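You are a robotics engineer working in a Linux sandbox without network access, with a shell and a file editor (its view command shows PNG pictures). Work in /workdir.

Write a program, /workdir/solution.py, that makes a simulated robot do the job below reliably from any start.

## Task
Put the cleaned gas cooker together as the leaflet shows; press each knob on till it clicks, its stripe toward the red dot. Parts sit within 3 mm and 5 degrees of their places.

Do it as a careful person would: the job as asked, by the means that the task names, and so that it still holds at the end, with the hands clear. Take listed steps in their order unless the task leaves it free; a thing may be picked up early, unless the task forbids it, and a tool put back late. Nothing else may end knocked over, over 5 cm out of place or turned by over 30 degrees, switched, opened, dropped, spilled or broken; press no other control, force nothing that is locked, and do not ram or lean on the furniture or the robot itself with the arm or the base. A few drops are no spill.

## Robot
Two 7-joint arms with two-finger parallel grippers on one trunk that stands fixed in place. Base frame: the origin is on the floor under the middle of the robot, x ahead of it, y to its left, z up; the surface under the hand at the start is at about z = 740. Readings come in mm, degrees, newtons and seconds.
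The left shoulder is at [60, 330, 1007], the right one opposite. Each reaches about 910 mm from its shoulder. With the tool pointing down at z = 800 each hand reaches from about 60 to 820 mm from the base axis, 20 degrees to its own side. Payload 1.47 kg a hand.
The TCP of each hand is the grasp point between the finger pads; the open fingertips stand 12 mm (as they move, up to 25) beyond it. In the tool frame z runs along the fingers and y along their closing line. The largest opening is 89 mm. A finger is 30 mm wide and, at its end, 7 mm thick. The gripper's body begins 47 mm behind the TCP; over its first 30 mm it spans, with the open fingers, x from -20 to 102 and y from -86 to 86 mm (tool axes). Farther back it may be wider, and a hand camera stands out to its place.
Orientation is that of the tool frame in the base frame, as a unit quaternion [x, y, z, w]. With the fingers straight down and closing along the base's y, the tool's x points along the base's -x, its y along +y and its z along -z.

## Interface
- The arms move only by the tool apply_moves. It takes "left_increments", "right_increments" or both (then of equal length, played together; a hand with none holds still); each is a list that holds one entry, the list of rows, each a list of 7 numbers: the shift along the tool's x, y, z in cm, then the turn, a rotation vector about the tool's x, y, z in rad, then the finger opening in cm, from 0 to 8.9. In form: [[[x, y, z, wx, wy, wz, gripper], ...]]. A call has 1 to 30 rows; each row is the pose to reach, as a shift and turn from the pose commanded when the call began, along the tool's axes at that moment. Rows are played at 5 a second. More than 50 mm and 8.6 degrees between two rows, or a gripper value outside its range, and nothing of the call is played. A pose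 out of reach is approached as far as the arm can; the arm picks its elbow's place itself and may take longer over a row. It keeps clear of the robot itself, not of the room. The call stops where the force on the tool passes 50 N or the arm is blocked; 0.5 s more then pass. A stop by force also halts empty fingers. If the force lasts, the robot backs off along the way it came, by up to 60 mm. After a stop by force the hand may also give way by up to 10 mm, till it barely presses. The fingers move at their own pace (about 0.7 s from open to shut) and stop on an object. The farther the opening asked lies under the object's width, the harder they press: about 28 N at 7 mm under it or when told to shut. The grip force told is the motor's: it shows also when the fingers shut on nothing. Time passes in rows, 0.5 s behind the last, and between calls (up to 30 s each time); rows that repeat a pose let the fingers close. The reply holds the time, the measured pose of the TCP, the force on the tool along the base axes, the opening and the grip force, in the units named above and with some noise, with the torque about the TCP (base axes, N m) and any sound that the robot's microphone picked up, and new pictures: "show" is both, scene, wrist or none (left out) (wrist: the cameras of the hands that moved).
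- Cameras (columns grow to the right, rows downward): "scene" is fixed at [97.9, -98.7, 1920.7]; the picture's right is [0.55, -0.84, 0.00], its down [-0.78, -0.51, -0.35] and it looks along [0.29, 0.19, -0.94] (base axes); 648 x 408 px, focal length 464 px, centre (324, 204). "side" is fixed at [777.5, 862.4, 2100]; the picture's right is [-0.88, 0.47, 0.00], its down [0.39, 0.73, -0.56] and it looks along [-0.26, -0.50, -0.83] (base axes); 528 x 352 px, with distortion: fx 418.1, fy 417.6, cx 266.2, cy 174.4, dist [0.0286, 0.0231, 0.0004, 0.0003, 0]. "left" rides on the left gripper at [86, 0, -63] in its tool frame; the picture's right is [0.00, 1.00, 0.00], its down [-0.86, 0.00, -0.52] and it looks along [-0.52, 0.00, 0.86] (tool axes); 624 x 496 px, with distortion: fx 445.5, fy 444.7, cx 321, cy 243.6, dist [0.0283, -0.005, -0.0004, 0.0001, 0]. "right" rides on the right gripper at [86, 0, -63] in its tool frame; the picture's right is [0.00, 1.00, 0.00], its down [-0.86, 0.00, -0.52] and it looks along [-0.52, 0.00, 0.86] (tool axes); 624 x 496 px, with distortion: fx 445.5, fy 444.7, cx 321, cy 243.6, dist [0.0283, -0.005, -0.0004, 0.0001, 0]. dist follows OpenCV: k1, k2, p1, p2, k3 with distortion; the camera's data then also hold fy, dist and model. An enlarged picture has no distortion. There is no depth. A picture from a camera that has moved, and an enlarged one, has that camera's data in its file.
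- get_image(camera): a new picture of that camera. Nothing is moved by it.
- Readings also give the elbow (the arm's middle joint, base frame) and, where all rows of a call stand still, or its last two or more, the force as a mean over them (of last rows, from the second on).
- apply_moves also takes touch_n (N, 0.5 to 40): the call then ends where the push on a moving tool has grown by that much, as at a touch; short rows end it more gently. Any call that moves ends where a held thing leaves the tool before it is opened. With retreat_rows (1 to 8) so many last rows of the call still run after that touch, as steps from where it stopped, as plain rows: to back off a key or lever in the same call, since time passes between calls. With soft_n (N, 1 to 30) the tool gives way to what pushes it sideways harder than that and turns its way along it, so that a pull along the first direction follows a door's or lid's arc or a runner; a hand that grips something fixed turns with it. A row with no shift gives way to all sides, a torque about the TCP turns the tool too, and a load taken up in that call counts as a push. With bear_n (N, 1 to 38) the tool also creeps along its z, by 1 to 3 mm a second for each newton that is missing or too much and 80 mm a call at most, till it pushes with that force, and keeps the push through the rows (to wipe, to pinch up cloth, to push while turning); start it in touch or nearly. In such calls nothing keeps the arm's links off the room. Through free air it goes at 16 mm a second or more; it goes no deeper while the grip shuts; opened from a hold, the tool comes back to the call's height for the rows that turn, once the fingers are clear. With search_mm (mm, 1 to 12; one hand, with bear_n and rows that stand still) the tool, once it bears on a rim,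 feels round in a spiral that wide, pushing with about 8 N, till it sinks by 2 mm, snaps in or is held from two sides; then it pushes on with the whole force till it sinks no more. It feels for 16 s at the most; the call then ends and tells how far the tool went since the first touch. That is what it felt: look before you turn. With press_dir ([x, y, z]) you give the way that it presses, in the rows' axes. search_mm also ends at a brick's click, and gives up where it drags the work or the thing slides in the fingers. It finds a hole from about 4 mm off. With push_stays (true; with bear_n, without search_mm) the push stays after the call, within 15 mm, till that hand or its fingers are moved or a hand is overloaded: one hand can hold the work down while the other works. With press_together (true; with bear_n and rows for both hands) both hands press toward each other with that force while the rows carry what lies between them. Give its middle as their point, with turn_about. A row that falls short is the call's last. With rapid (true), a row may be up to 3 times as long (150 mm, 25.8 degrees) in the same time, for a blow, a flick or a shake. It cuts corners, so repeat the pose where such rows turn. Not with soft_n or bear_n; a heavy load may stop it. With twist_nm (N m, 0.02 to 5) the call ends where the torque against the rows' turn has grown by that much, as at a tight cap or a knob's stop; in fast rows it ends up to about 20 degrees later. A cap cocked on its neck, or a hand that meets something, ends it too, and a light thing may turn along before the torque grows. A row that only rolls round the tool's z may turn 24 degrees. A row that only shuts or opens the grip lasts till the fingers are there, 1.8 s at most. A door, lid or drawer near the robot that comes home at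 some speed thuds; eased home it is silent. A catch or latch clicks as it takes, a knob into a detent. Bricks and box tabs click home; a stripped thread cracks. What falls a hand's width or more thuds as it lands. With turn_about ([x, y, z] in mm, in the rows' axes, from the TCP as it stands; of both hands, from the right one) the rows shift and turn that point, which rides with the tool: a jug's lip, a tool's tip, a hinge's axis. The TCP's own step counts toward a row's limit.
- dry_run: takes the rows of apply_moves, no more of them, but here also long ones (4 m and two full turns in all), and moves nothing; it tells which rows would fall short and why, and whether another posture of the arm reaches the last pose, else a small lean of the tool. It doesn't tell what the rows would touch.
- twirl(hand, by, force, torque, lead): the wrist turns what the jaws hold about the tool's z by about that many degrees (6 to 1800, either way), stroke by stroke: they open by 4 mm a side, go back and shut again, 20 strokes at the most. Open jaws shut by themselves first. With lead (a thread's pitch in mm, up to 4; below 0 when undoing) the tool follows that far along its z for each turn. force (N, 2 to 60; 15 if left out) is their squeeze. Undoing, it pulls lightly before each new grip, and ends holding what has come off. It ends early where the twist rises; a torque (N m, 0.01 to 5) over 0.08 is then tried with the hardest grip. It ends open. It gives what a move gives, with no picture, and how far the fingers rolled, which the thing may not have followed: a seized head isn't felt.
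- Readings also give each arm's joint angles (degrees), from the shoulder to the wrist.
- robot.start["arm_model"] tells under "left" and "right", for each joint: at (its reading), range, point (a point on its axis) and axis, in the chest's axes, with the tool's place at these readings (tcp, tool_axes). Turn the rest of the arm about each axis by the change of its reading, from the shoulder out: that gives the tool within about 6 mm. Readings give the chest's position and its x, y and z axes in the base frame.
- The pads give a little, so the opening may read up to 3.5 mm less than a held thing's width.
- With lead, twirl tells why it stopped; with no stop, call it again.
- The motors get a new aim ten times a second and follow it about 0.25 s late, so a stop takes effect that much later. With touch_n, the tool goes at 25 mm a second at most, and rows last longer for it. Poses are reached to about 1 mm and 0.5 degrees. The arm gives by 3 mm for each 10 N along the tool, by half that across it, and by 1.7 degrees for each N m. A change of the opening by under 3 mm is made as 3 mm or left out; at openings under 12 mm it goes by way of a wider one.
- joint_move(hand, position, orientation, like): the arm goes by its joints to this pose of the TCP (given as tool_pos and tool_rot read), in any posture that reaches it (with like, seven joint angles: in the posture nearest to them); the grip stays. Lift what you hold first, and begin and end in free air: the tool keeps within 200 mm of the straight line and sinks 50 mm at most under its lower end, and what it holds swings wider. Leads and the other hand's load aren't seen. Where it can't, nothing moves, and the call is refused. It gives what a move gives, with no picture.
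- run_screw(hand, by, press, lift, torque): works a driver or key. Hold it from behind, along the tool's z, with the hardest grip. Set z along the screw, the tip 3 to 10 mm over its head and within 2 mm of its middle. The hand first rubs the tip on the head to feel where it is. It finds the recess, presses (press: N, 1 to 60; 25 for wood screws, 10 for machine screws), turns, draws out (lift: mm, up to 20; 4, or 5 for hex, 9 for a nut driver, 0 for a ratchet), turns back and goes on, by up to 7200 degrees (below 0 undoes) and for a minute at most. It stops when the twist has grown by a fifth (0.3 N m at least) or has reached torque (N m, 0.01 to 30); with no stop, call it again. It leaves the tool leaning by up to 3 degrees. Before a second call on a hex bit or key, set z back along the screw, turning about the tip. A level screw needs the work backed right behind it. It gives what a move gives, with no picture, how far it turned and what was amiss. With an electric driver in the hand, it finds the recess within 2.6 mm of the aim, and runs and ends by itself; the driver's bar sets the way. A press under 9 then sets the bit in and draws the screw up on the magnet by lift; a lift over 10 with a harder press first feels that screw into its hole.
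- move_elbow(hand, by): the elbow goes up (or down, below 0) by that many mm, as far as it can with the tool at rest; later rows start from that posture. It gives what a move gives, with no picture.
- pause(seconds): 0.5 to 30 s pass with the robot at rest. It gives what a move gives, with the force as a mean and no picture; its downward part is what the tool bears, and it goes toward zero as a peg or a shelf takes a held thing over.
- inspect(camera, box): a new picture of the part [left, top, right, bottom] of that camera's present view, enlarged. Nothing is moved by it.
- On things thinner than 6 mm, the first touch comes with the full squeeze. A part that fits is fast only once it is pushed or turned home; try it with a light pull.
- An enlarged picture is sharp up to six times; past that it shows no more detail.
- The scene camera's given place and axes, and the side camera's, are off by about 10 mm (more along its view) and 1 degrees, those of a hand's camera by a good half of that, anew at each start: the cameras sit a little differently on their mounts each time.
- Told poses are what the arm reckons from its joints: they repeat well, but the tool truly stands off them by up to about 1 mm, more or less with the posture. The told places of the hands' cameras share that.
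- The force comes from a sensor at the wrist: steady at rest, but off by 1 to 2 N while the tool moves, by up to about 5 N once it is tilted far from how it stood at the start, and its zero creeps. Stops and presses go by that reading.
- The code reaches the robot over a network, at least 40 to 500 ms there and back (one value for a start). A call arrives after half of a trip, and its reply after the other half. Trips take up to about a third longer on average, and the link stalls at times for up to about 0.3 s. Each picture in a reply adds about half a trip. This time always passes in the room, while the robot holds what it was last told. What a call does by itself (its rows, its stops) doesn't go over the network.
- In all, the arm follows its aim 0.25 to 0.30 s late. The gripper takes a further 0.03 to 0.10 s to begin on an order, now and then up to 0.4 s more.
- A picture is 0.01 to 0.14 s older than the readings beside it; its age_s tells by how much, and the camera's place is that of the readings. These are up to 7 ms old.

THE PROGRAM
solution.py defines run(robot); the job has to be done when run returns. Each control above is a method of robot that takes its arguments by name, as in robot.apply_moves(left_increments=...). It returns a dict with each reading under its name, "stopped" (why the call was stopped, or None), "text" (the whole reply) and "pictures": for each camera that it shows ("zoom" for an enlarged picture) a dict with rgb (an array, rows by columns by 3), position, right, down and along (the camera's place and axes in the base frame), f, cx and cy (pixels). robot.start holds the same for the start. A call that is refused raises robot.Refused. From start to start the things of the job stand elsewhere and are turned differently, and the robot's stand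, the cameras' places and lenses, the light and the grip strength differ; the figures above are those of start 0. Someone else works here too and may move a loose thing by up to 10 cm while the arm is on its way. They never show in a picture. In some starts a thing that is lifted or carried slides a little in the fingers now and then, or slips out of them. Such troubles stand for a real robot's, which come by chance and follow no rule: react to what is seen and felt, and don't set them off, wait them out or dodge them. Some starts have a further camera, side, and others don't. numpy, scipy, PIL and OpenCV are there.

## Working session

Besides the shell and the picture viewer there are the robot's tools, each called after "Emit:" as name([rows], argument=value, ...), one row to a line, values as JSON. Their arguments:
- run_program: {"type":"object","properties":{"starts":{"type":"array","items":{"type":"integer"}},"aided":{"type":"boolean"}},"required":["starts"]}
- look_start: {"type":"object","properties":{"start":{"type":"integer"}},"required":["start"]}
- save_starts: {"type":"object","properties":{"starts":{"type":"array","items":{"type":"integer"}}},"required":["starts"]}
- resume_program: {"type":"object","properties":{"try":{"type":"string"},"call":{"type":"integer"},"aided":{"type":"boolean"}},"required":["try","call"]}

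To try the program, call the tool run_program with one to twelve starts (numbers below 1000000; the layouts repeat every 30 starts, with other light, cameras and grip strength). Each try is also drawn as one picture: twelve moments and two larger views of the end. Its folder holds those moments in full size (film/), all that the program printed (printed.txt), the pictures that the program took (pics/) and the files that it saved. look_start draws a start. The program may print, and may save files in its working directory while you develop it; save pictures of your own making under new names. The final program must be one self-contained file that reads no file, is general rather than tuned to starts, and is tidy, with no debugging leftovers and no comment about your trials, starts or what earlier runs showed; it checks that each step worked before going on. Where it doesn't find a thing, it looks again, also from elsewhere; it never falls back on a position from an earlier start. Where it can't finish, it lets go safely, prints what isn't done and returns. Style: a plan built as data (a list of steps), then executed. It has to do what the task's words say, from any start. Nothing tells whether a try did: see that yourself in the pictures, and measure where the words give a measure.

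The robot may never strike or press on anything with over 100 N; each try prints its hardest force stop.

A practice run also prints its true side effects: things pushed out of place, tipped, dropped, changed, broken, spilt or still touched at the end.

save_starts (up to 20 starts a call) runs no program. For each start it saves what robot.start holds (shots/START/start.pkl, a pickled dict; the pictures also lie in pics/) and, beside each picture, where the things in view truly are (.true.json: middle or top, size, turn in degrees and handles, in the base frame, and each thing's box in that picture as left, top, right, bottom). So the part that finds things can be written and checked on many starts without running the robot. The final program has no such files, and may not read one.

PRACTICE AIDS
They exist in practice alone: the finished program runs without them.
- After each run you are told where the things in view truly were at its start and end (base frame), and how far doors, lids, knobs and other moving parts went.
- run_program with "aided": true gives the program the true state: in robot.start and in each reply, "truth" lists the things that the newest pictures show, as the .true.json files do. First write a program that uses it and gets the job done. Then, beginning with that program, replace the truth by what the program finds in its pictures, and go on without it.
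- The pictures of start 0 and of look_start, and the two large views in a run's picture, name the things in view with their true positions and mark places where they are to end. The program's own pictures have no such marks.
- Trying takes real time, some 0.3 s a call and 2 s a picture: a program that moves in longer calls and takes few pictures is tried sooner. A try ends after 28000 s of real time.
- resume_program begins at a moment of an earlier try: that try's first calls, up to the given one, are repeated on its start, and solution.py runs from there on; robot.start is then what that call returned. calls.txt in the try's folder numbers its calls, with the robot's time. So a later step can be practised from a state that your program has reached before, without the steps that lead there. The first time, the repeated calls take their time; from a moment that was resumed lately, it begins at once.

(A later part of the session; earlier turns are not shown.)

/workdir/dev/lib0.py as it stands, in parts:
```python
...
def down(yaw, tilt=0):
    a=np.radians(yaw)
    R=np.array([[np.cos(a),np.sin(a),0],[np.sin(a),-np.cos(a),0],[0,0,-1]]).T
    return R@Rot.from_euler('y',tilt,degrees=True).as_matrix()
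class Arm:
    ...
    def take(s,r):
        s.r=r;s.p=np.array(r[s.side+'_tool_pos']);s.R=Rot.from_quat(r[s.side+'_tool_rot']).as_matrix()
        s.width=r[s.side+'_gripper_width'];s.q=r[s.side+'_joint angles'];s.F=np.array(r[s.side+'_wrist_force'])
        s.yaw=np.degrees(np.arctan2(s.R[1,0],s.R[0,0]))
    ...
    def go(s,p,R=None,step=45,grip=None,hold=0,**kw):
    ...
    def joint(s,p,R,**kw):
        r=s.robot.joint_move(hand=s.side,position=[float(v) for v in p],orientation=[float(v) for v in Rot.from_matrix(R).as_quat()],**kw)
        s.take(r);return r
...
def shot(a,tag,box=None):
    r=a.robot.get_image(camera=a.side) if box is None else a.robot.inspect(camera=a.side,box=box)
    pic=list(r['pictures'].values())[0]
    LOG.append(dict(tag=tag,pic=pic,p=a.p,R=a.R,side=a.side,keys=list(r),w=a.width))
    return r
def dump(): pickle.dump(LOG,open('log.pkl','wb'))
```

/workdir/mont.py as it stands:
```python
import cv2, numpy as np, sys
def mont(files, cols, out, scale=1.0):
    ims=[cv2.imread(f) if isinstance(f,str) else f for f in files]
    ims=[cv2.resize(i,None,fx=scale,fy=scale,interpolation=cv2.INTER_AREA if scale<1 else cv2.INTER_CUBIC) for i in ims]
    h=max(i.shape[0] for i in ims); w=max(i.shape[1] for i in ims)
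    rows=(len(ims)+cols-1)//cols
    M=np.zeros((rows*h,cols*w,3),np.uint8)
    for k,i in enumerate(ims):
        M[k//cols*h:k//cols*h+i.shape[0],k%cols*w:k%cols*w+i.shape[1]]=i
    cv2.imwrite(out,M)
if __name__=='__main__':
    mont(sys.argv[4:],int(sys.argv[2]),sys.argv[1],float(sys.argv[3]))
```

```bash
cd /workdir; head -30 runs/003_start0/printed.txt; ls runs/003_start0 runs/003_start0/pics | head -80; python3 - <<'E'
import pickle,cv2,sys
sys.path.insert(0,'/workdir')
from mont import mont
L=pickle.load(open('/workdir/runs/003_start0/log.pkl','rb'))
print([l['tag'] for l in L])
mont([l['pic']['rgb'][...,::-1] for l in L if l['tag'].endswith('z')][:9],3,'/workdir/v/a.png')
mont([l['pic']['rgb'][...,::-1] for l in L if not l['tag'].endswith('z')][6:],4,'/workdir/v/b.png',0.75)
E
```

```text
right p=[ 350.3 -399.4 1079.9] yaw=180.0 q=[38.4, -45.5, -33.2, 128.3, -23.0, 91.9, -167.1] w=88.8 F=[-0.1  0.1  0.3] stopped=None
time_s: 3.1
left_tool_pos: [412.7, 208.9, 1057.3]
left_tool_rot: [-0.001, 1.0, 0.0, 0.0]
left_wrist_force: [0.0, -0.1, -0.1]
left_wrist_torque: [0.03, 0.01, -0.01]
left_gripper_width: 88.8
left_grasp_force: 0.1
left_joint angles: [78.3, -32.7, -45.5, 121.6, -22.9, 83.2, -139.3]
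left_elbow: [71.0, 462.1, 1273.0]
right_tool_pos: [350.3, -399.4, 1079.9]
right_tool_rot: [0.0, 1.0, 0.0, 0.0]
right_wrist_force: [-0.1, 0.1, 0.3]
right_wrist_torque: [-0.02, -0.01, 0.01]
right_gripper_width: 88.8
right_grasp_force: 0.1
right_joint angles: [38.4, -45.5, -33.2, 128.3, -23.0, 91.9, -167.1]
right_elbow: [-61.9, -462.8, 1244.1]
right joints allow a turn about the tool's z of: [360.0, -70.0]
chest position: [-0.1, -0.1, 1006.9]
chest axes: [[1.0, 0.0, 0.0], [0.0, 1.0, 0.0], [0.0, 0.0, 1.0]]
left hand would fall short: row 1 (row 1: the arm would meet the robot's body; short by 0.0 mm and 84.0 degrees; another posture of the arm reaches the last pose) ['stopped', 'text', 'left hand would fall short', 'pictures']
every row is in reach
left hand would fall short: row 1 (row 1: the arm is stretched; short by 211.0 mm and 0.0 degrees; no clear posture reaches the last pose from here)
left p=[540.3 144.2 959.9] yaw=179.9 q=[80.4, 20.3, -66.9, 106.2, 20.3, 67.2, -173.5] w=88.8 F=[ 0.5 -0.6  0.1] stopped=None
left p=[539.1 145.1 960.3] yaw=135.0 q=[-47.9, 39.4, 86.8, 105.4, -41.0, 75.9, -175.3] w=88.8 F=[-0.1 -0.3  0. ] stopped=None
left p=[540.6 145.7 960.3] yaw=117.3 q=[-35.4, 88.9, 118.7, 100.8, -83.1, 117.9, -175.3] w=88.8 F=[ 0.  -0.2  0. ] stopped=None
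left p=[540.5 145.8 960.1] yaw=116.8 q=[-31.9, 94.6, 123.9, 100.7, -88.4, 124.0, -175.4] w=88.8 F=[-0.1 -0.2  0. ] stopped=None
left p=[540.6 146.  959.8] yaw=116.8 q=[-32.0, 94.5, 123.8, 100.7, -88.5, 124.0, -175.5] w=88.8 F=[-0.1 -0.2  0.2] stopped=None
left p=[540.6 146.  959.7] yaw=116.8 q=[-32.0, 94.5, 123.8, 100.7, -88.5, 124.0, -175.5] w=88.8 F=[-0.1 -0.3  0.1] stopped=None
runs/003_start0:
calls.txt
film
film.png
log.pkl
pics
printed.txt
solution.py

runs/003_start0/pics:
000_left.json
000_left.png
000_right.json
000_right.png
000_scene.json
000_scene.png
000_side.json
000_side.png
006_left.json
006_left.png
009_left.json
009_left.png
012_left.json
012_left.png
014_left.json
014_left.png
016_left.json
016_left.png
018_left.json
018_left.png
021_left.json
021_left.png
027_left.json
027_left.png
028_zoom.json
028_zoom.png
033_left.json
033_left.png
034_zoom.json
034_zoom.png
038_left.json
038_left.png
039_zoom.json
039_zoom.png
044_left.json
044_left.png
045_zoom.json
045_zoom.png
049_left.json
049_left.png
050_zoom.json
050_zoom.png
055_left.json
055_left.png
056_zoom.json
056_zoom.png
061_left.json
061_left.png
062_zoom.json
062_zoom.png
067_left.json
067_left.png
068_zoom.json
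068_zoom.png
072_left.json
072_left.png
073_zoom.json
073_zoom.png
078_left.json
078_left.png
079_zoom.json
079_zoom.png
['c180', 'c135', 'c90', 'c45', 'c0', 'c-45', 'c-90', 'spindle', 'spindlez', 'spindle2', 'spindle2z', 'burner', 'burnerz', 'knob', 'knobz', 'ring', 'ringz', 'tube', 'tubez', 'bowl', 'bowlz', 'crown', 'crownz', 'cap', 'capz', 'pan', 'panz']
```

View /workdir/v/a.png

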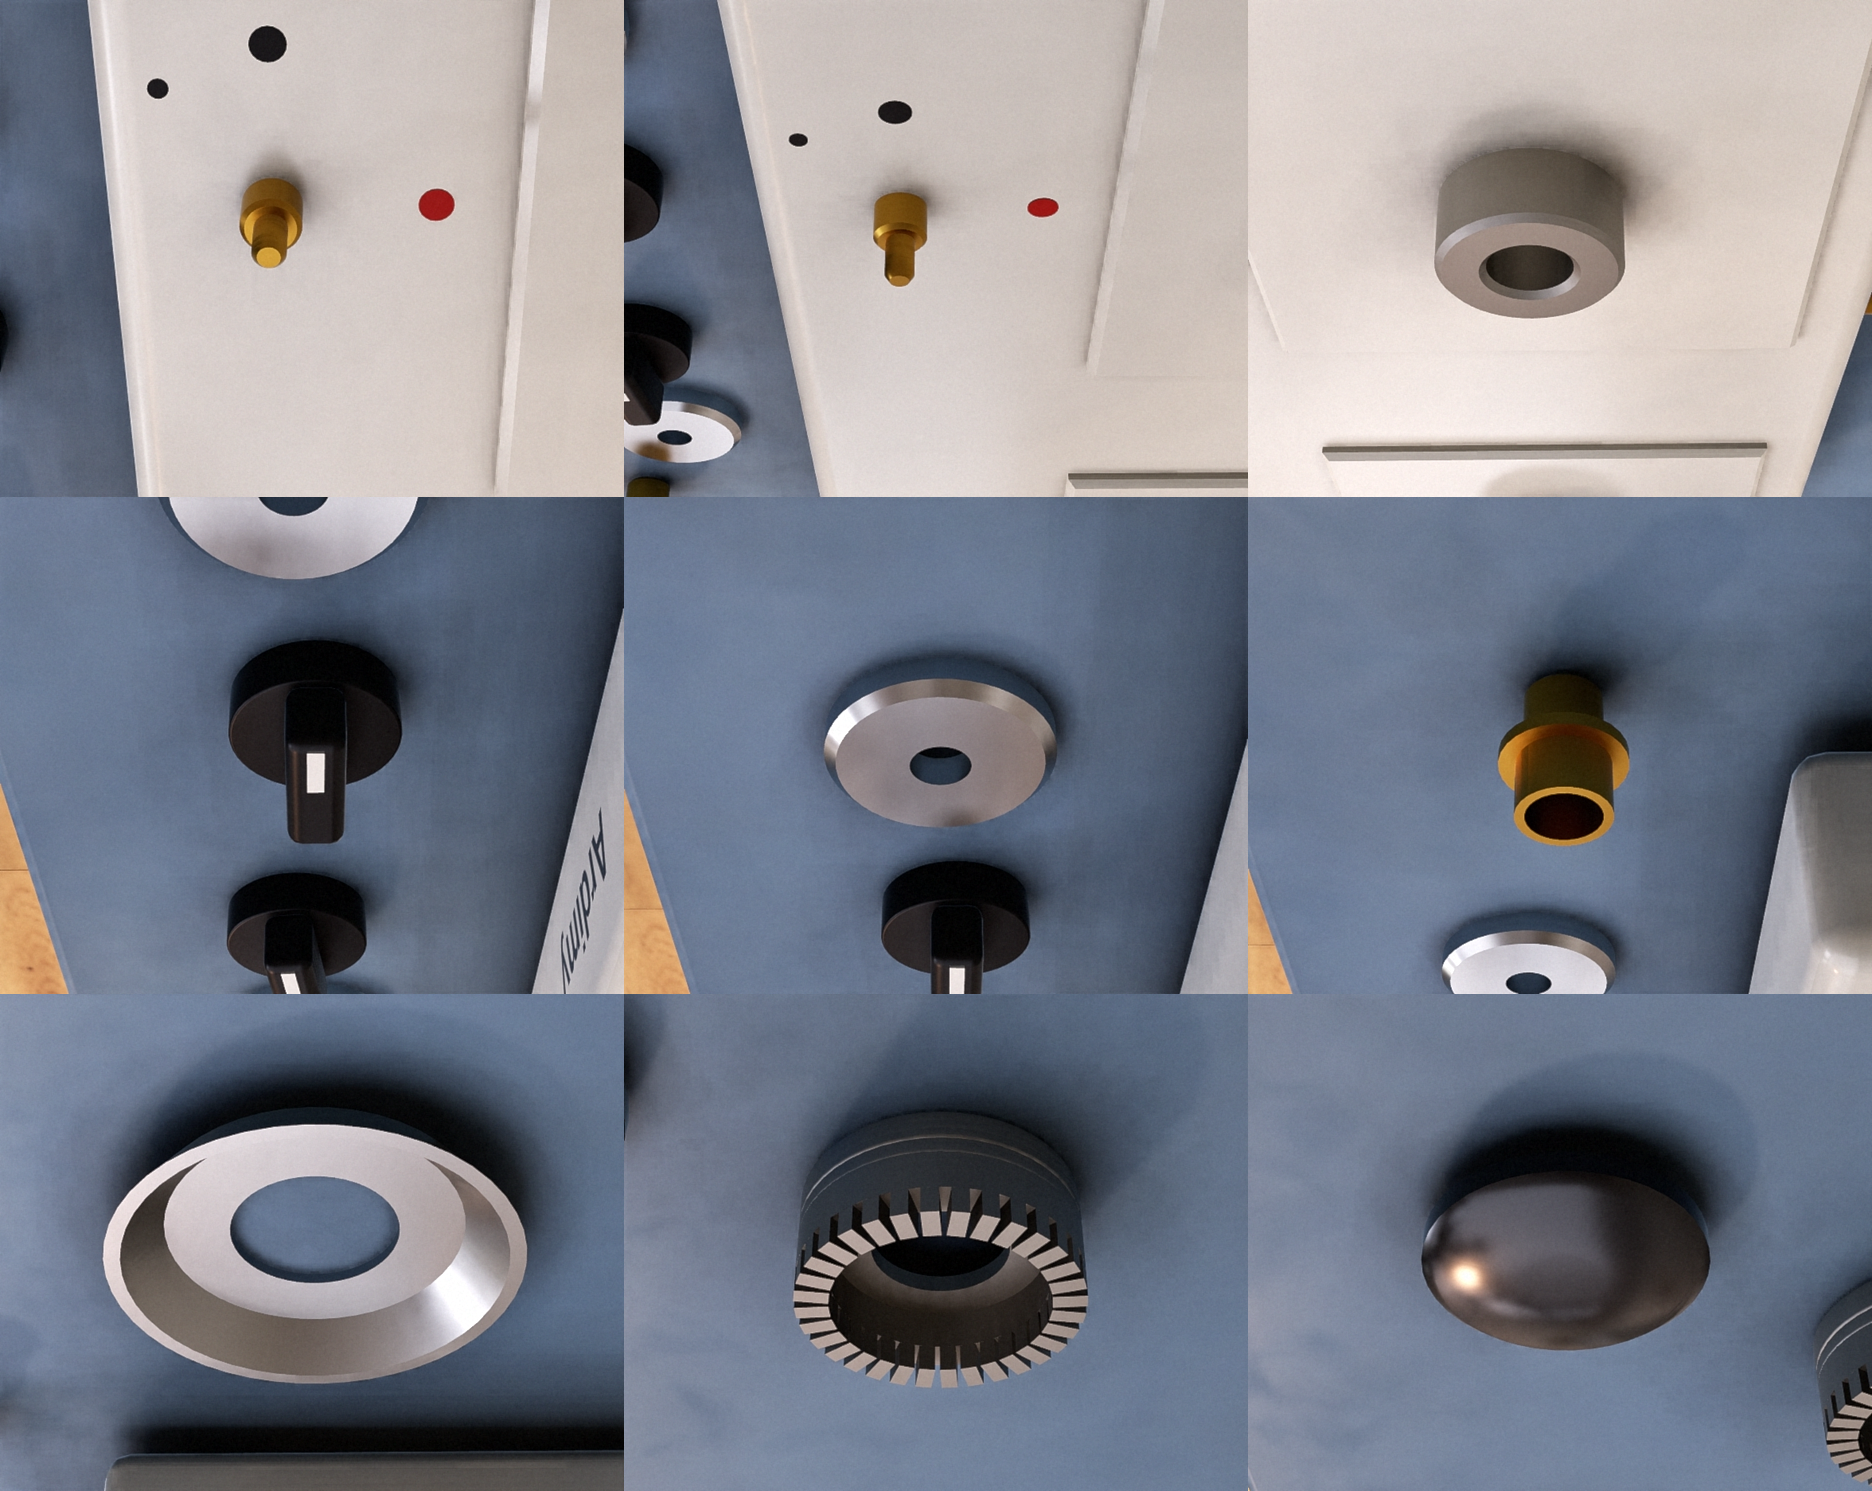

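View /workdir/v/b.png

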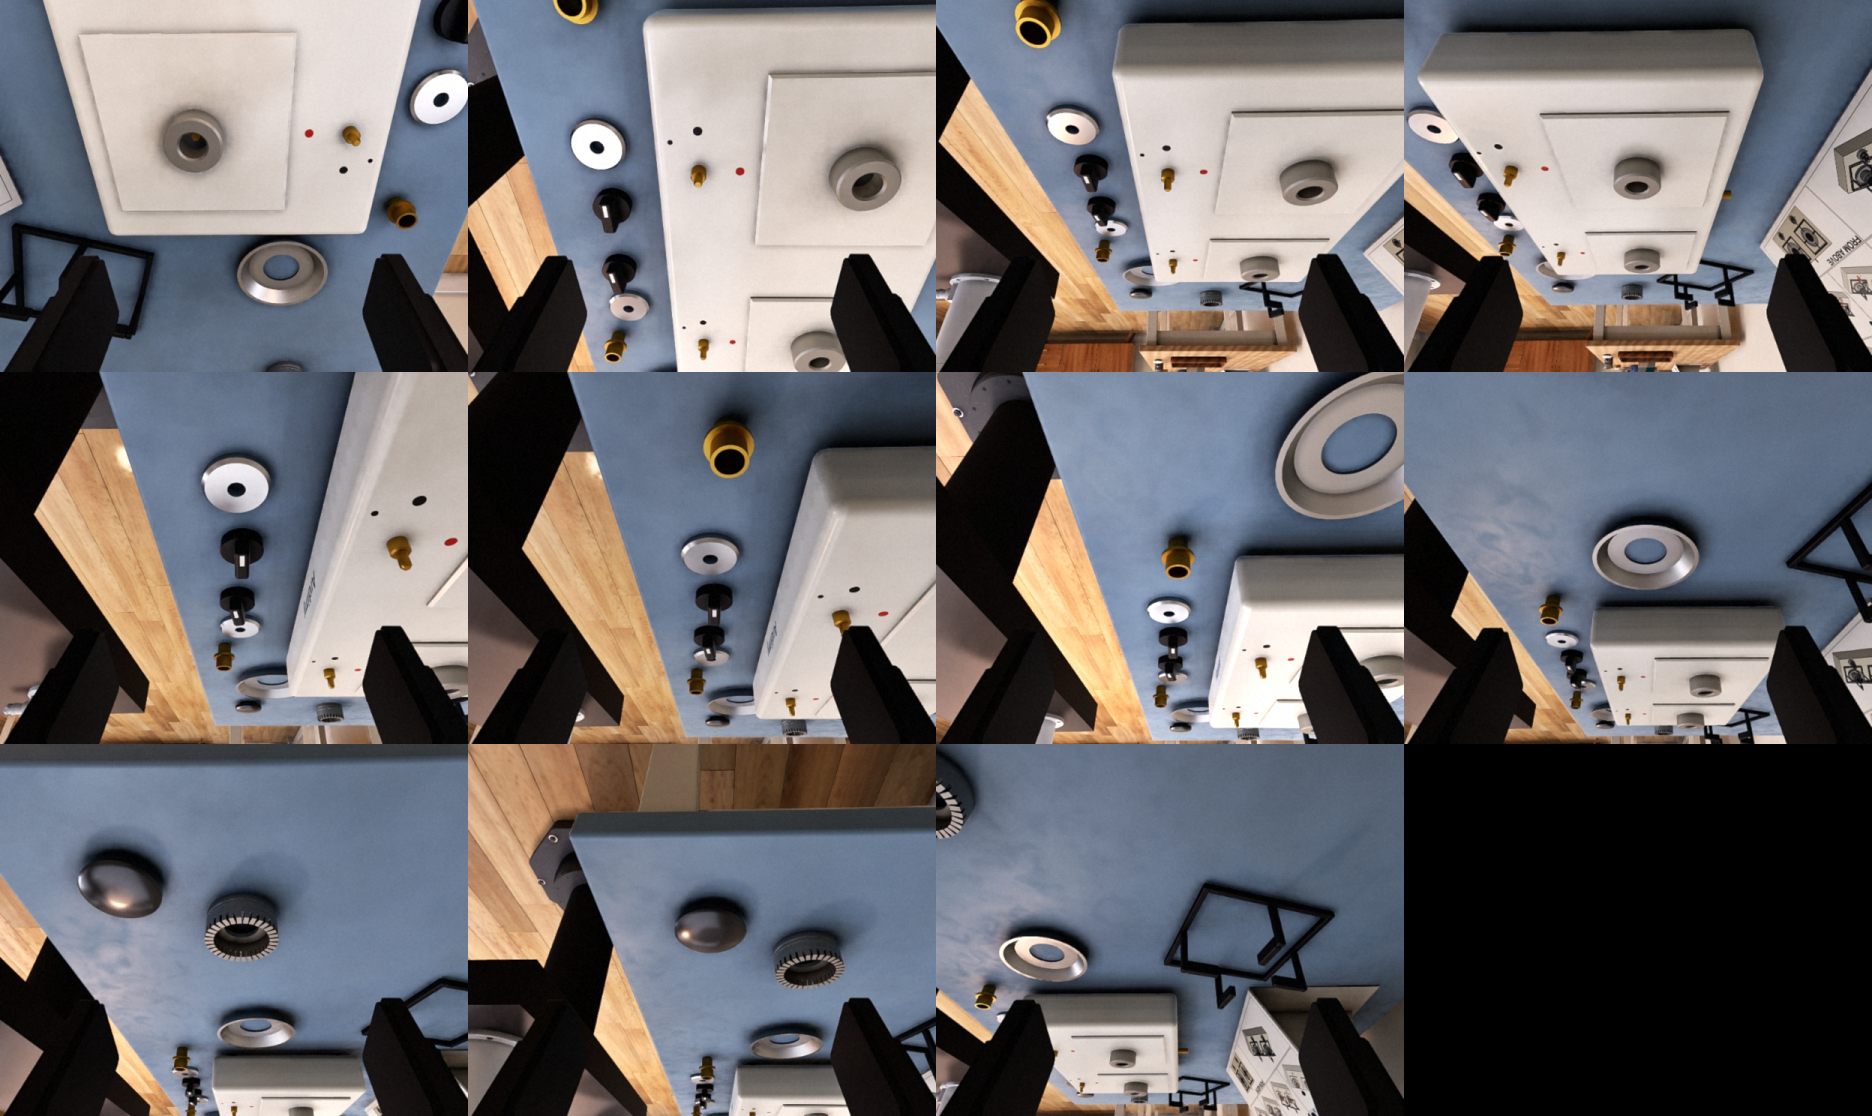

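```bash
cd /workdir; cat > dev/vis0.py <<'E'
import numpy as np, cv2, pickle
from scipy.spatial.transform import Rotation as Rot
from scipy.optimize import least_squares
class View:
    def __init__(s,pic,cal=None):
        s.rgb=pic['rgb'];s.C=np.array(pic['position'],float)
        R=np.array([pic['right'],pic['down'],pic['along']],float).T
        u,_,vt=np.linalg.svd(R);s.R=u@vt
        s.K=np.array([[pic['f'],0,pic['cx']],[0,pic.get('fy',pic['f']),pic['cy']],[0,0,1]],float)
        s.D=np.array(pic.get('dist',np.zeros(5)),float)
        if cal is not None:
            s.C=s.C+s.R@cal[:3];s.R=s.R@Rot.from_rotvec(cal[3:6]).as_matrix()
    def proj(s,P):
        q=(np.asarray(P,float)-s.C)@s.R
        x=q[...,0]/q[...,2];y=q[...,1]/q[...,2];r2=x*x+y*y;k1,k2,p1,p2,k3=s.D
        g=1+r2*(k1+r2*(k2+r2*k3))
        return np.stack([(x*g+2*p1*x*y+p2*(r2+2*x*x))*s.K[0,0]+s.K[0,2],(y*g+p1*(r2+2*y*y)+2*p2*x*y)*s.K[1,1]+s.K[1,2]],-1)-HALF
    def rays(s,uv):
        n=cv2.undistortPoints(np.asarray(uv,float).reshape(-1,1,2)+HALF,s.K,s.D).reshape(-1,2)
        return np.c_[n,np.ones(len(n))]@s.R.T
    def hit(s,uv,z):
        d=s.rays(uv);return s.C+d*((z-s.C[2])/d[:,2])[:,None]
HALF=0.5
def blobs(rgb):
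    f=rgb.astype(np.float32);g=f[...,1]
    bg=cv2.morphologyEx(g,cv2.MORPH_CLOSE,np.ones((45,45),np.uint8))
    d=1-g/np.maximum(bg,1)
    n,lab,st,c=cv2.connectedComponentsWithStats((d>0.4).astype(np.uint8))
    out=[]
    for i in range(1,n):
        x,y,w,h,a=st[i]
        if a<5 or a>1600 or x<4 or y<4 or x+w>rgb.shape[1]-4 or y+h>rgb.shape[0]-4 or a<0.6*w*h: continue
        sl=np.s_[y-3:y+h+3,x-3:x+w+3]
        W=np.clip(d[sl]-0.15,0,0.5);yy,xx=np.mgrid[sl]
        col=f[sl][lab[sl]==i].mean(0)
        out.append(((W*xx).sum()/W.sum(),(W*yy).sum()/W.sum(),a,col[0]>1.8*col[1]))
    return np.array(out)
E
cat > dev/cal0.py <<'E'
from vis0 import *
import vis0,sys
L=pickle.load(open(sys.argv[1],'rb'))
P0=np.array([[500,145,802],[469,176,802],[447,167,802],[500,-45,802],[469,-14,802],[447,-23,802]],float)
for half in (0,0.5):
  vis0.HALF=half
  cal=np.zeros(6);P=P0.copy()
  for gate in (12,4,2):
    obs=[]
    for l in L:
        v=View(l['pic'],cal);b=blobs(v.rgb)
        if not len(b):continue
        for j,p in enumerate(P):
            bb=b[b[:,3]==(j%3==0)]
            if not len(bb):continue
            d=np.linalg.norm(v.hit(bb[:,:2],p[2])-p,axis=1)
            if d.min()<gate: obs.append((l,j,bb[d.argmin(),:2]))
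    def res(x):
        return np.concatenate([(View(l['pic'],x[:6]).proj(x[6:].reshape(-1,3)[j])-uv)*445/l['pic']['f'] for l,j,uv in obs])
    r=least_squares(res,np.r_[cal,P.ravel()],loss='soft_l1',f_scale=0.5,x_scale='jac')
    cal=r.x[:6];P=r.x[6:].reshape(-1,3)
    print(half,gate,len(obs),np.sqrt(np.mean(r.fun**2)),cal[:3].round(2),np.degrees(cal[3:]).round(3))
  print(P.round(2))
for (l,j,uv),e in zip(obs,r.fun.reshape(-1,2)): print(l['tag'],j,e.round(2),end=' | ')
np.save('/workdir/dev/cal.npy',cal)
E
cd dev; python3 cal0.py ../runs/003_start0/log.pkl; cat ../runs/003_start0/pics/028_zoom.json
```

```text
0 12 52 0.32280048874507317 [ 2.18 -1.15 -8.08] [-0.201 -0.602  0.527]
0 4 65 0.30852949555210946 [ 1.93 -1.22 -7.99] [-0.218 -0.536  0.488]
0 2 64 0.3058734299706543 [ 1.96 -1.12 -7.98] [-0.197 -0.543  0.489]
[[490.23 150.06 801.7 ]
 [460.77 181.05 801.76]
 [441.79 173.03 801.79]
 [490.1  -49.69 801.82]
 [460.7  -18.77 801.74]
 [441.83 -26.63 801.81]]
0.5 12 52 0.3199296480648146 [ 2.18 -1.3  -8.19] [-0.182 -0.661  0.55 ]
0.5 4 65 0.3067332521211381 [ 1.96 -1.27 -8.05] [-0.181 -0.599  0.494]
0.5 2 64 0.304971040889746 [ 1.99 -1.17 -8.04] [-0.159 -0.604  0.495]
[[490.21 150.08 801.75]
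 [460.75 181.11 801.84]
 [441.77 173.11 801.88]
 [490.11 -49.85 801.82]
 [460.7  -18.85 801.81]
 [441.82 -26.72 801.88]]
c180 0 [ 1.33 -0.04] | c135 0 [0.49 0.08] | c135 3 [ 0.37 -0.1 ] | c135 4 [0.58 0.02] | c90 0 [ 0.18 -0.15] | c90 1 [ 0.22 -0.2 ] | c90 2 [ 0.29 -0.21] | c90 4 [ 0.24 -0.12] | c90 5 [ 0.45 -0.16] | c45 0 [-0.86  0.65] | c45 1 [-0.87  0.66] | c45 2 [-0.89  0.6 ] | c45 4 [-0.8   0.63] | c45 5 [-0.62  0.74] | c0 0 [-0.09 -0.16] | c0 1 [-0.07 -0.31] | c0 2 [-0.05 -0.29] | c0 4 [-0.09 -0.08] | c0 5 [ 0.   -0.17] | c-45 0 [-0.07 -0.16] | c-45 1 [-0.09 -0.32] | c-45 2 [-0.06 -0.31] | c-45 4 [-0.1  -0.11] | c-45 5 [ 0.02 -0.18] | c-90 0 [-0.26 -0.17] | c-90 1 [-0.17  0.  ] | c-90 2 [-0.14 -0.1 ] | spindle 0 [0.16 0.24] | spindle 1 [0.25 0.19] | spindle 2 [0.31 0.09] | spindle 3 [0.02 0.17] | spindle 4 [ 0.19 -0.03] | spindle 5 [ 0.24 -0.07] | spindlez 0 [0.25 0.28] | spindlez 1 [0.32 0.32] | spindlez 2 [0.35 0.29] | spindle2 0 [-0.14  0.25] | spindle2 1 [-0.11  0.22] | spindle2 2 [-0.12  0.24] | spindle2 4 [-0.02  0.13] | spindle2z 0 [-0.17  0.25] | spindle2z 1 [-0.24  0.33] | spindle2z 2 [-0.24  0.33] | burner 0 [ 0.03 -0.28] | burner 1 [ 0.03 -0.31] | burner 2 [ 0.01 -0.26] | burner 4 [ 0.06 -0.26] | knob 0 [-0.17 -0.13] | knob 1 [-0.01 -0.25] | knob 2 [ 0.03 -0.25] | knob 3 [-0.35  0.16] | knob 4 [-0.14 -0.01] | knob 5 [-0.21  0.16] | ring 0 [-0.14 -0.07] | ring 1 [-0.01 -0.02] | ring 2 [-0.08  0.05] | ring 4 [-0.12  0.1 ] | ring 5 [ 0.04 -0.02] | tube 0 [ 0.2  -0.05] | tube 1 [ 0.25 -0.09] | tube 2 [ 0.26 -0.18] | tube 4 [0.03 0.06] | bowl 1 [ 0.14 -0.13] | bowl 4 [-0.04 -0.01] | {"position": [469.0, 262.4, 1004.1], "right": [1.0, 0.0027, -0.0056], "down": [0.0053, -0.8561, 0.5168], "along": [-0.0034, -0.5168, -0.8561], "f": 1332.0, "cx": 311.9, "cy": 250.1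, "age_s": 0.104}
```

```bash
cd /workdir; cat >> dev/lib0.py <<'E'
def wrap(a): return (a+180)%360-180
def like(side,p,R):
    s=1 if side=='right' else -1
    sh=np.array([60,-330*s,1007.]);w=np.array(p)-247*R[:,2]-sh
    az=np.degrees(np.arctan2(w[1],w[0]));r=np.hypot(w[0],w[1])-76;h=w[2]
    d=min(np.hypot(r,h),648);a,b=297.7,351.2
    j2=np.degrees(np.arctan2(r,h)-np.arccos((a*a+d*d-b*b)/(2*a*d)))-10.2
    j4=180-np.degrees(np.arccos((a*a+b*b-d*d)/(2*a*b)))+22.9
    yaw=np.degrees(np.arctan2(R[0,1],-R[1,1]))
    return [float(v) for v in (s*az,j2,0,j4,0,180-j2-j4,s*wrap(az-yaw))]
def jgo(a,p,R):
    try: a.joint(p,R,like=like(a.side,p,R))
    except a.robot.Refused as e: print('REFUSED',e);return False
    return True
def campose(t,yaw,tilt,dist):
    R=down(yaw,tilt);return np.array(t,float)-R@np.array([-.5175,0,.8557])*dist-R@np.array([86,0,-63.]),R
def zbox(k,c=(321,243)): return [int(c[0]-312/k),int(c[1]-248/k),int(c[0]+312/k),int(c[1]+248/k)]
E
cat > dev/e2.py <<'E'
def run(robot):
    L=Arm(robot,'left');Rr=Arm(robot,'right')
    jgo(Rr,[250,-600,1080],down(-60));print(Rr.st())
    def look(name,t,yaw,tilt,dist,k):
        p,R=campose(t,yaw,tilt,dist)
        L.go([L.p[0],L.p[1],max(L.p[2],980)])
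        if not jgo(L,[p[0],p[1],max(980,p[2])],R): return
        L.go(p,R,hold=2);print(name,(L.p-p).round(1),L.st());shot(L,name,zbox(k) if k else None)
    for yaw in (0,90,-90):
        for tilt in (0,25):
            look('cal',(475,100,802),yaw,tilt,260,0)
    p,R=campose((460,150,810),0,0,200)
    L.go(p,R)
    for i in range(5):
        print((L.p-p).round(2),np.degrees(Rot.from_matrix(L.R@R.T).as_rotvec()).round(2));L.go(p,R)
    for i in range(3):
        L.take(robot.pause(seconds=0.5));print('pause',(L.p-p).round(2))
    look('spindle_top',(460,150,815),-90,31,170,6)
    look('spindle_side',(460,150,815),90,-42,220,6)
    look('burnerL_top',(575,150,815),-90,31,200,1.2)
    look('burnerR_top',(575,-50,815),-90,31,200,1.2)
    look('burnerL_side',(575,150,815),90,-42,260,3)
    look('bowl_top',(495,347,748),0,31,220,1.7)
    look('bowl_side',(495,347,748),150,-42,260,2.5)
    look('crown_top',(478,570,755),0,31,200,2.8)
    look('crown_side',(478,570,755),-130,-42,240,4)
    look('cap_side',(391,613,748),-110,-42,240,4)
    look('tube_side',(382,255,755),100,-42,240,5)
    look('knob_top',(374,80,755),90,31,200,4)
    look('knob_side',(374,80,755),150,-30,200,4)
    look('ring_side',(371,144,745),120,-40,240,4)
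    look('pan_top',(738,374,770),170,31,300,1.2)
    look('pan_side',(738,374,770),162,-35,330,1.7)
    look('pan_obl',(738,374,770),162,-10,300,1.3)
    L.go([L.p[0],L.p[1],1000])
    dump()
E
cat dev/lib0.py dev/e2.py > solution.py
```

```text
(no output)
```

Emit:
run_program(starts=[0])

```text
start 0: the program ran to its end; ended at 151 s after 101 calls; force stops 0; side effects: none; picture: runs/004_start0/film.png
truly, at the start (base frame, mm): small drip bowl middle [495.0, 347.0, 747.0], turned -126.0 degrees; brass mixing tube middle [382.0, 255.0, 756.0], turned 70.0 degrees; small burner crown middle [542.0, -425.0, 753.0], turned 146.0 degrees; small burner cap middle [381.0, -400.0, 748.0], turned -67.0 degrees; pan support middle [738.0, 374.0, 770.0], turned 72.0 degrees; chrome knob ring middle [371.0, 144.0, 744.0], turned -14.0 degrees; large drip bowl middle [420.0, -262.0, 747.0], turned -128.0 degrees; brass mixing tube middle [348.0, -127.0, 756.0], turned 137.0 degrees; large burner crown middle [478.0, 570.0, 753.0], turned 82.0 degrees; large burner cap middle [391.0, 613.0, 748.0], turned 156.0 degrees; pan support middle [702.0, -338.0, 770.0], turned -28.0 degrees; chrome knob ring middle [370.0, -68.0, 744.0], turned -90.0 degrees; gas knob middle [374.0, 80.0, 753.0], turned -1.0 degrees; gas knob middle [368.0, -5.0, 753.0], turned 7.0 degrees; two-ring gas cooker middle [555.0, 50.0, 782.0], turned -90.0 degrees
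truly, at the end (base frame, mm): small drip bowl middle [495.0, 347.0, 747.0], turned -126.0 degrees; brass mixing tube middle [382.0, 255.0, 756.0], turned 70.0 degrees; small burner crown middle [542.0, -425.0, 753.0], turned 146.0 degrees; small burner cap middle [381.0, -400.0, 748.0], turned -67.0 degrees; pan support middle [738.0, 374.0, 770.0], turned 72.0 degrees; chrome knob ring middle [371.0, 144.0, 744.0], turned -14.0 degrees; large drip bowl middle [420.0, -262.0, 747.0], turned -128.0 degrees; brass mixing tube middle [348.0, -127.0, 756.0], turned 137.0 degrees; large burner crown middle [478.0, 570.0, 753.0], turned 82.0 degrees; large burner cap middle [391.0, 613.0, 748.0], turned 156.0 degrees; pan support middle [702.0, -338.0, 770.0], turned -28.0 degrees; chrome knob ring middle [370.0, -68.0, 744.0], turned -90.0 degrees; gas knob middle [374.0, 80.0, 753.0], turned -1.0 degrees; gas knob middle [368.0, -5.0, 753.0], turned 7.0 degrees; two-ring gas cooker middle [555.0, 50.0, 782.0], turned -90.0 degrees
-0.9   0.06]
pause [-0.3  -0.9   0.06]
spindle_top [ 0.1 -0.1 -0. ] left p=[460.1 190.7 886.7] yaw=-89.9 q=[29.0, -3.4, -22.4, 138.7, 41.5, 48.7, -112.5] w=88.8 F=[ 0.1 -0.1 -0.1] stopped=None
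spindle_side [-0.3  0.1 -0.5] left p=[459.7 254.6 888.9] yaw=90.3 q=[21.2, 0.4, -30.2, 136.1, 48.3, 62.5, 50.5] w=88.8 F=[ 0.3 -0.1 -0.2] stopped=None
burnerL_top [-0.6 -0.2 -0.1] left p=[574.4 190.5 916.6] yaw=-90.3 q=[-19.8, 15.1, 26.0, 112.9, 30.3, 54.6, -103.2] w=88.8 F=[ 0.1 -0.1 -0.2] stopped=None
burnerR_top [-0.1  0.   0.1] left p=[574.9  -9.3 916.8] yaw=-89.8 q=[4.1, 24.1, 25.0, 103.2, 25.9, 43.4, -81.0] w=88.8 F=[ 0.1 -0.2 -0.1] stopped=None
burnerL_side [-0.1  0.5 -0.3] left p=[574.9 293.3 900.7] yaw=90.2 q=[-16.0, 19.3, 4.7, 109.3, 42.9, 68.4, 56.0] w=88.8 F=[ 0.1 -0.1 -0.3] stopped=None
bowl_top [-0.4 -0.3 -0.1] left p=[454.  346.7 869.6] yaw=0.4 q=[-10.9, -15.9, 18.5, 163.9, 46.3, 1.0, -37.5] w=88.8 F=[ 0.3 -0.3 -0.2] stopped=None
bowl_side [ 0.5  0.9 -0. ] left p=[371.8 419.3 834. ] yaw=150.1 q=[15.4, -29.0, -47.4, 170.0, 60.5, 17.8, 61.4] w=88.8 F=[ 0.2 -0.3 -0.3] stopped=None
crown_top [-0.3  0.5 -0.2] left p=[437.  570.5 856.5] yaw=0.0 q=[-9.0, -3.2, -24.3, 147.6, 60.7, 17.6, -89.4] w=88.8 F=[ 0.4 -0.1 -0.2] stopped=None
crown_side [-0.5 -0.1  0.1] left p=[398.  475.2 835.3] yaw=-130.0 q=[-44.6, -14.1, 23.1, 160.8, -109.5, 14.9, -44.8] w=88.8 F=[ 0.3 -0.2  0. ] stopped=None
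cap_side [ 0.3 -1.5 -0.2] left p=[349.  495.3 828. ] yaw=-110.2 q=[-43.0, -19.0, 23.7, 167.3, -86.0, 23.8, -49.3] w=88.8 F=[ 0.4 -0.1 -0.1] stopped=None
tube_side [-0.8 -0.9 -0.5] left p=[359.7 375.9 834.7] yaw=99.9 q=[-6.5, -4.8, -26.8, 151.1, 42.2, 60.4, 36.6] w=88.8 F=[ 0.2 -0.2 -0.4] stopped=None
knob_top [-0.2  0.2 -0.5] left p=[373.8  39.5 856.2] yaw=90.1 q=[65.7, 19.3, -14.5, 112.2, -14.7, 74.2, 148.2] w=88.8 F=[ 0.1 -0.1  0.1] stopped=None
knob_side [-1.2 -0.  -0.2] left p=[312.8 114.6 839.7] yaw=150.1 q=[26.4, -21.5, 0.8, 172.2, -68.4, -1.6, -113.8] w=88.8 F=[ 0.2 -0.1 -0.1] stopped=None
ring_side [-0.2  0.3  0.4] left p=[310.4 248.9 829.9] yaw=120.1 q=[34.0, -85.7, -101.5, 180.4, -80.5, 50.5, 146.2] w=88.8 F=[ 0.4 -0.1 -0.3] stopped=None
REFUSED it found no way there; nothing moved
pan_side [-0.5 -0.2 -0.6] left p=[551.8 434.1 900.5] yaw=161.9 q=[13.3, -0.7, -26.7, 138.7, 58.1, 20.3, 96.8] w=88.8 F=[ 0.4 -0.1 -0.2] stopped=None
pan_obl [-0.1  0.1 -0.2] left p=[641.  405.6 948.5] yaw=162.0 q=[-0.1, 16.9, -9.8, 101.3, 8.9, 53.6, 148.0] w=88.8 F=[0.2 0.  0. ] stopped=None
```

```bash
cd /workdir; head -18 runs/004_start0/printed.txt; cd dev; sed -i 's/P0=np.array(.*/P0=np.array([[490,150,802],[460.7,181,802],[441.8,173,802],[490,-50,802],[460.7,-19,802],[441.8,-27,802]],float)/' cal0.py; python3 cal0.py ../runs/004_start0/log.pkl; python3 - <<'E'
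import pickle,cv2,sys
sys.path.insert(0,'/workdir')
from mont import mont
L=pickle.load(open('/workdir/runs/004_start0/log.pkl','rb'))
print([l['tag'] for l in L])
mont([l['pic']['rgb'][...,::-1] for l in L[6:]][:9],3,'/workdir/v/a.png')
mont([l['pic']['rgb'][...,::-1] for l in L[6:]][9:],3,'/workdir/v/b.png')
E
```

```text
right p=[ 249.4 -599.8 1079.6] yaw=-60.0 q=[-54.5, -28.7, -0.5, 125.3, 0.1, 83.5, 5.1] w=88.8 F=[0.2 0.  0.3] stopped=None
cal [-0.4  0.2  0.1] left p=[523.1 100.2 961.6] yaw=-0.1 q=[27.2, 9.2, -1.0, 106.7, 0.6, 64.0, 25.8] w=88.8 F=[ 0.1 -0.2  0.2] stopped=None
cal [0.5 0.1 0.1] left p=[452.1 100.1 967.2] yaw=0.2 q=[29.6, -15.4, 5.1, 140.3, -22.2, 36.1, 50.8] w=88.8 F=[ 0.3 -0.4  0.1] stopped=None
cal [ 0.1  0.1 -0.6] left p=[475.1 148.6 960.9] yaw=90.0 q=[19.1, -2.6, 4.5, 120.9, 0.2, 61.8, 113.5] w=88.8 F=[ 0.  -0.4  0. ] stopped=None
cal [-0.2  0.1  0.2] left p=[474.8  76.7 967.3] yaw=90.1 q=[55.6, 16.1, -17.4, 97.5, -14.7, 83.1, 132.1] w=88.8 F=[0.1 0.  0. ] stopped=None
cal [-0.1 -0.9 -0.4] left p=[474.9  50.6 961.1] yaw=-90.1 q=[35.3, 6.1, -1.5, 110.5, 0.5, 63.4, -56.5] w=88.8 F=[ 0.  -0.2  0. ] stopped=None
cal [-1.  -0.5 -0.6] left p=[474.  122.9 966.5] yaw=-89.9 q=[39.2, -6.7, -21.5, 128.1, 26.7, 53.3, -87.6] w=88.8 F=[ 0.1 -0.1  0. ] stopped=None
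[ 0.7  -0.4  -0.14] [-0.11  0.23  0.11]
[ 0.4   0.   -0.24] [-0.11  0.23  0.  ]
[-0.5   0.5  -0.04] [ 0.11 -0.23 -0.46]
[ 0.3  -0.4   0.06] [ 0.11 -0.23  0.  ]
[-0.1   0.8   0.06] [-0.11  0.23  0.  ]
pause [-0.3  -0.9   0.06]
pause [-0.3  -0.9   0.06]
pause [-0.3  -0.9   0.06]
spindle_top [ 0.1 -0.1 -0. ] left p=[460.1 190.7 886.7] yaw=-89.9 q=[29.0, -3.4, -22.4, 138.7, 41.5, 48.7, -112.5] w=88.8 F=[ 0.1 -0.1 -0.1] stopped=None
spindle_side [-0.3  0.1 -0.5] left p=[459.7 254.6 888.9] yaw=90.3 q=[21.2, 0.4, -30.2, 136.1, 48.3, 62.5, 50.5] w=88.8 F=[ 0.3 -0.1 -0.2] stopped=None
burnerL_top [-0.6 -0.2 -0.1] left p=[574.4 190.5 916.6] yaw=-90.3 q=[-19.8, 15.1, 26.0, 112.9, 30.3, 54.6, -103.2] w=88.8 F=[ 0.1 -0.1 -0.2] stopped=None
0 12 39 0.2895279287759553 [ 1.64 -0.68 -8.36] [-0.133 -0.463  0.528]
0 4 39 0.28952792761982377 [ 1.64 -0.68 -8.36] [-0.133 -0.463  0.528]
0 2 39 0.28952789023013886 [ 1.64 -0.68 -8.36] [-0.133 -0.463  0.528]
[[489.99 149.84 801.72]
 [460.46 180.82 801.79]
 [441.59 172.76 802.22]
 [490.15 -50.02 801.92]
 [460.53 -19.1  801.88]
 [441.37 -27.39 801.46]]
0.5 12 39 0.26478927425954674 [ 1.49 -0.74 -8.45] [-0.085 -0.492  0.529]
0.5 4 39 0.26478927425954674 [ 1.49 -0.74 -8.45] [-0.085 -0.492  0.529]
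0.5 2 39 0.26478927425954674 [ 1.49 -0.74 -8.45] [-0.085 -0.492  0.529]
[[489.99 149.84 801.73]
 [460.44 180.85 801.75]
 [441.53 172.82 802.08]
 [490.13 -50.08 801.82]
 [460.53 -19.16 801.84]
 [441.37 -27.42 801.48]]
cal 0 [0.1  0.03] | cal 1 [ 0.11 -0.02] | cal 2 [0.07 0.18] | cal 3 [-0.36  0.11] | cal 4 [-0.25  0.13] | cal 5 [-0.01 -0.07] | cal 0 [-0.03 -0.09] | cal 1 [-0.07 -0.06] | cal 2 [-0.08 -0.02] | cal 3 [0.25 0.03] | cal 4 [0.2  0.16] | cal 5 [0.28 0.36] | cal 0 [-0.14  0.06] | cal 1 [-0.18  0.04] | cal 2 [-0.01  0.28] | cal 3 [-0.04  0.25] | cal 4 [-0.22  0.21] | cal 5 [-0.3   0.03] | cal 0 [ 0.38 -0.14] | cal 1 [ 0.39 -0.06] | cal 2 [ 0.52 -0.15] | cal 3 [ 0.55 -0.24] | cal 4 [ 0.35 -0.2 ] | cal 5 [ 0.14 -0.19] | cal 0 [ 0.11 -0.56] | cal 1 [ 0.02 -0.57] | cal 2 [-0.08 -0.3 ] | cal 4 [ 0.06 -0.03] | cal 0 [-0.31  0.09] | cal 1 [-0.25  0.1 ] | cal 2 [-0.29  0.26] | cal 4 [-0.53  0.36] | cal 5 [-0.34  0.08] | spindle_side 2 [-0.99 -0.05] | burnerL_top 0 [0.37 0.15] | burnerL_top 1 [0.39 0.13] | burnerR_top 3 [-0.04 -0.17] | burnerR_top 4 [ 0.11 -0.41] | burnerL_side 3 [-0.34 -0.09] | ['cal', 'cal', 'cal', 'cal', 'cal', 'cal', 'spindle_top', 'spindle_side', 'burnerL_top', 'burnerR_top', 'burnerL_side', 'bowl_top', 'bowl_side', 'crown_top', 'crown_side', 'cap_side', 'tube_side', 'knob_top', 'knob_side', 'ring_side', 'pan_side', 'pan_obl']
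```

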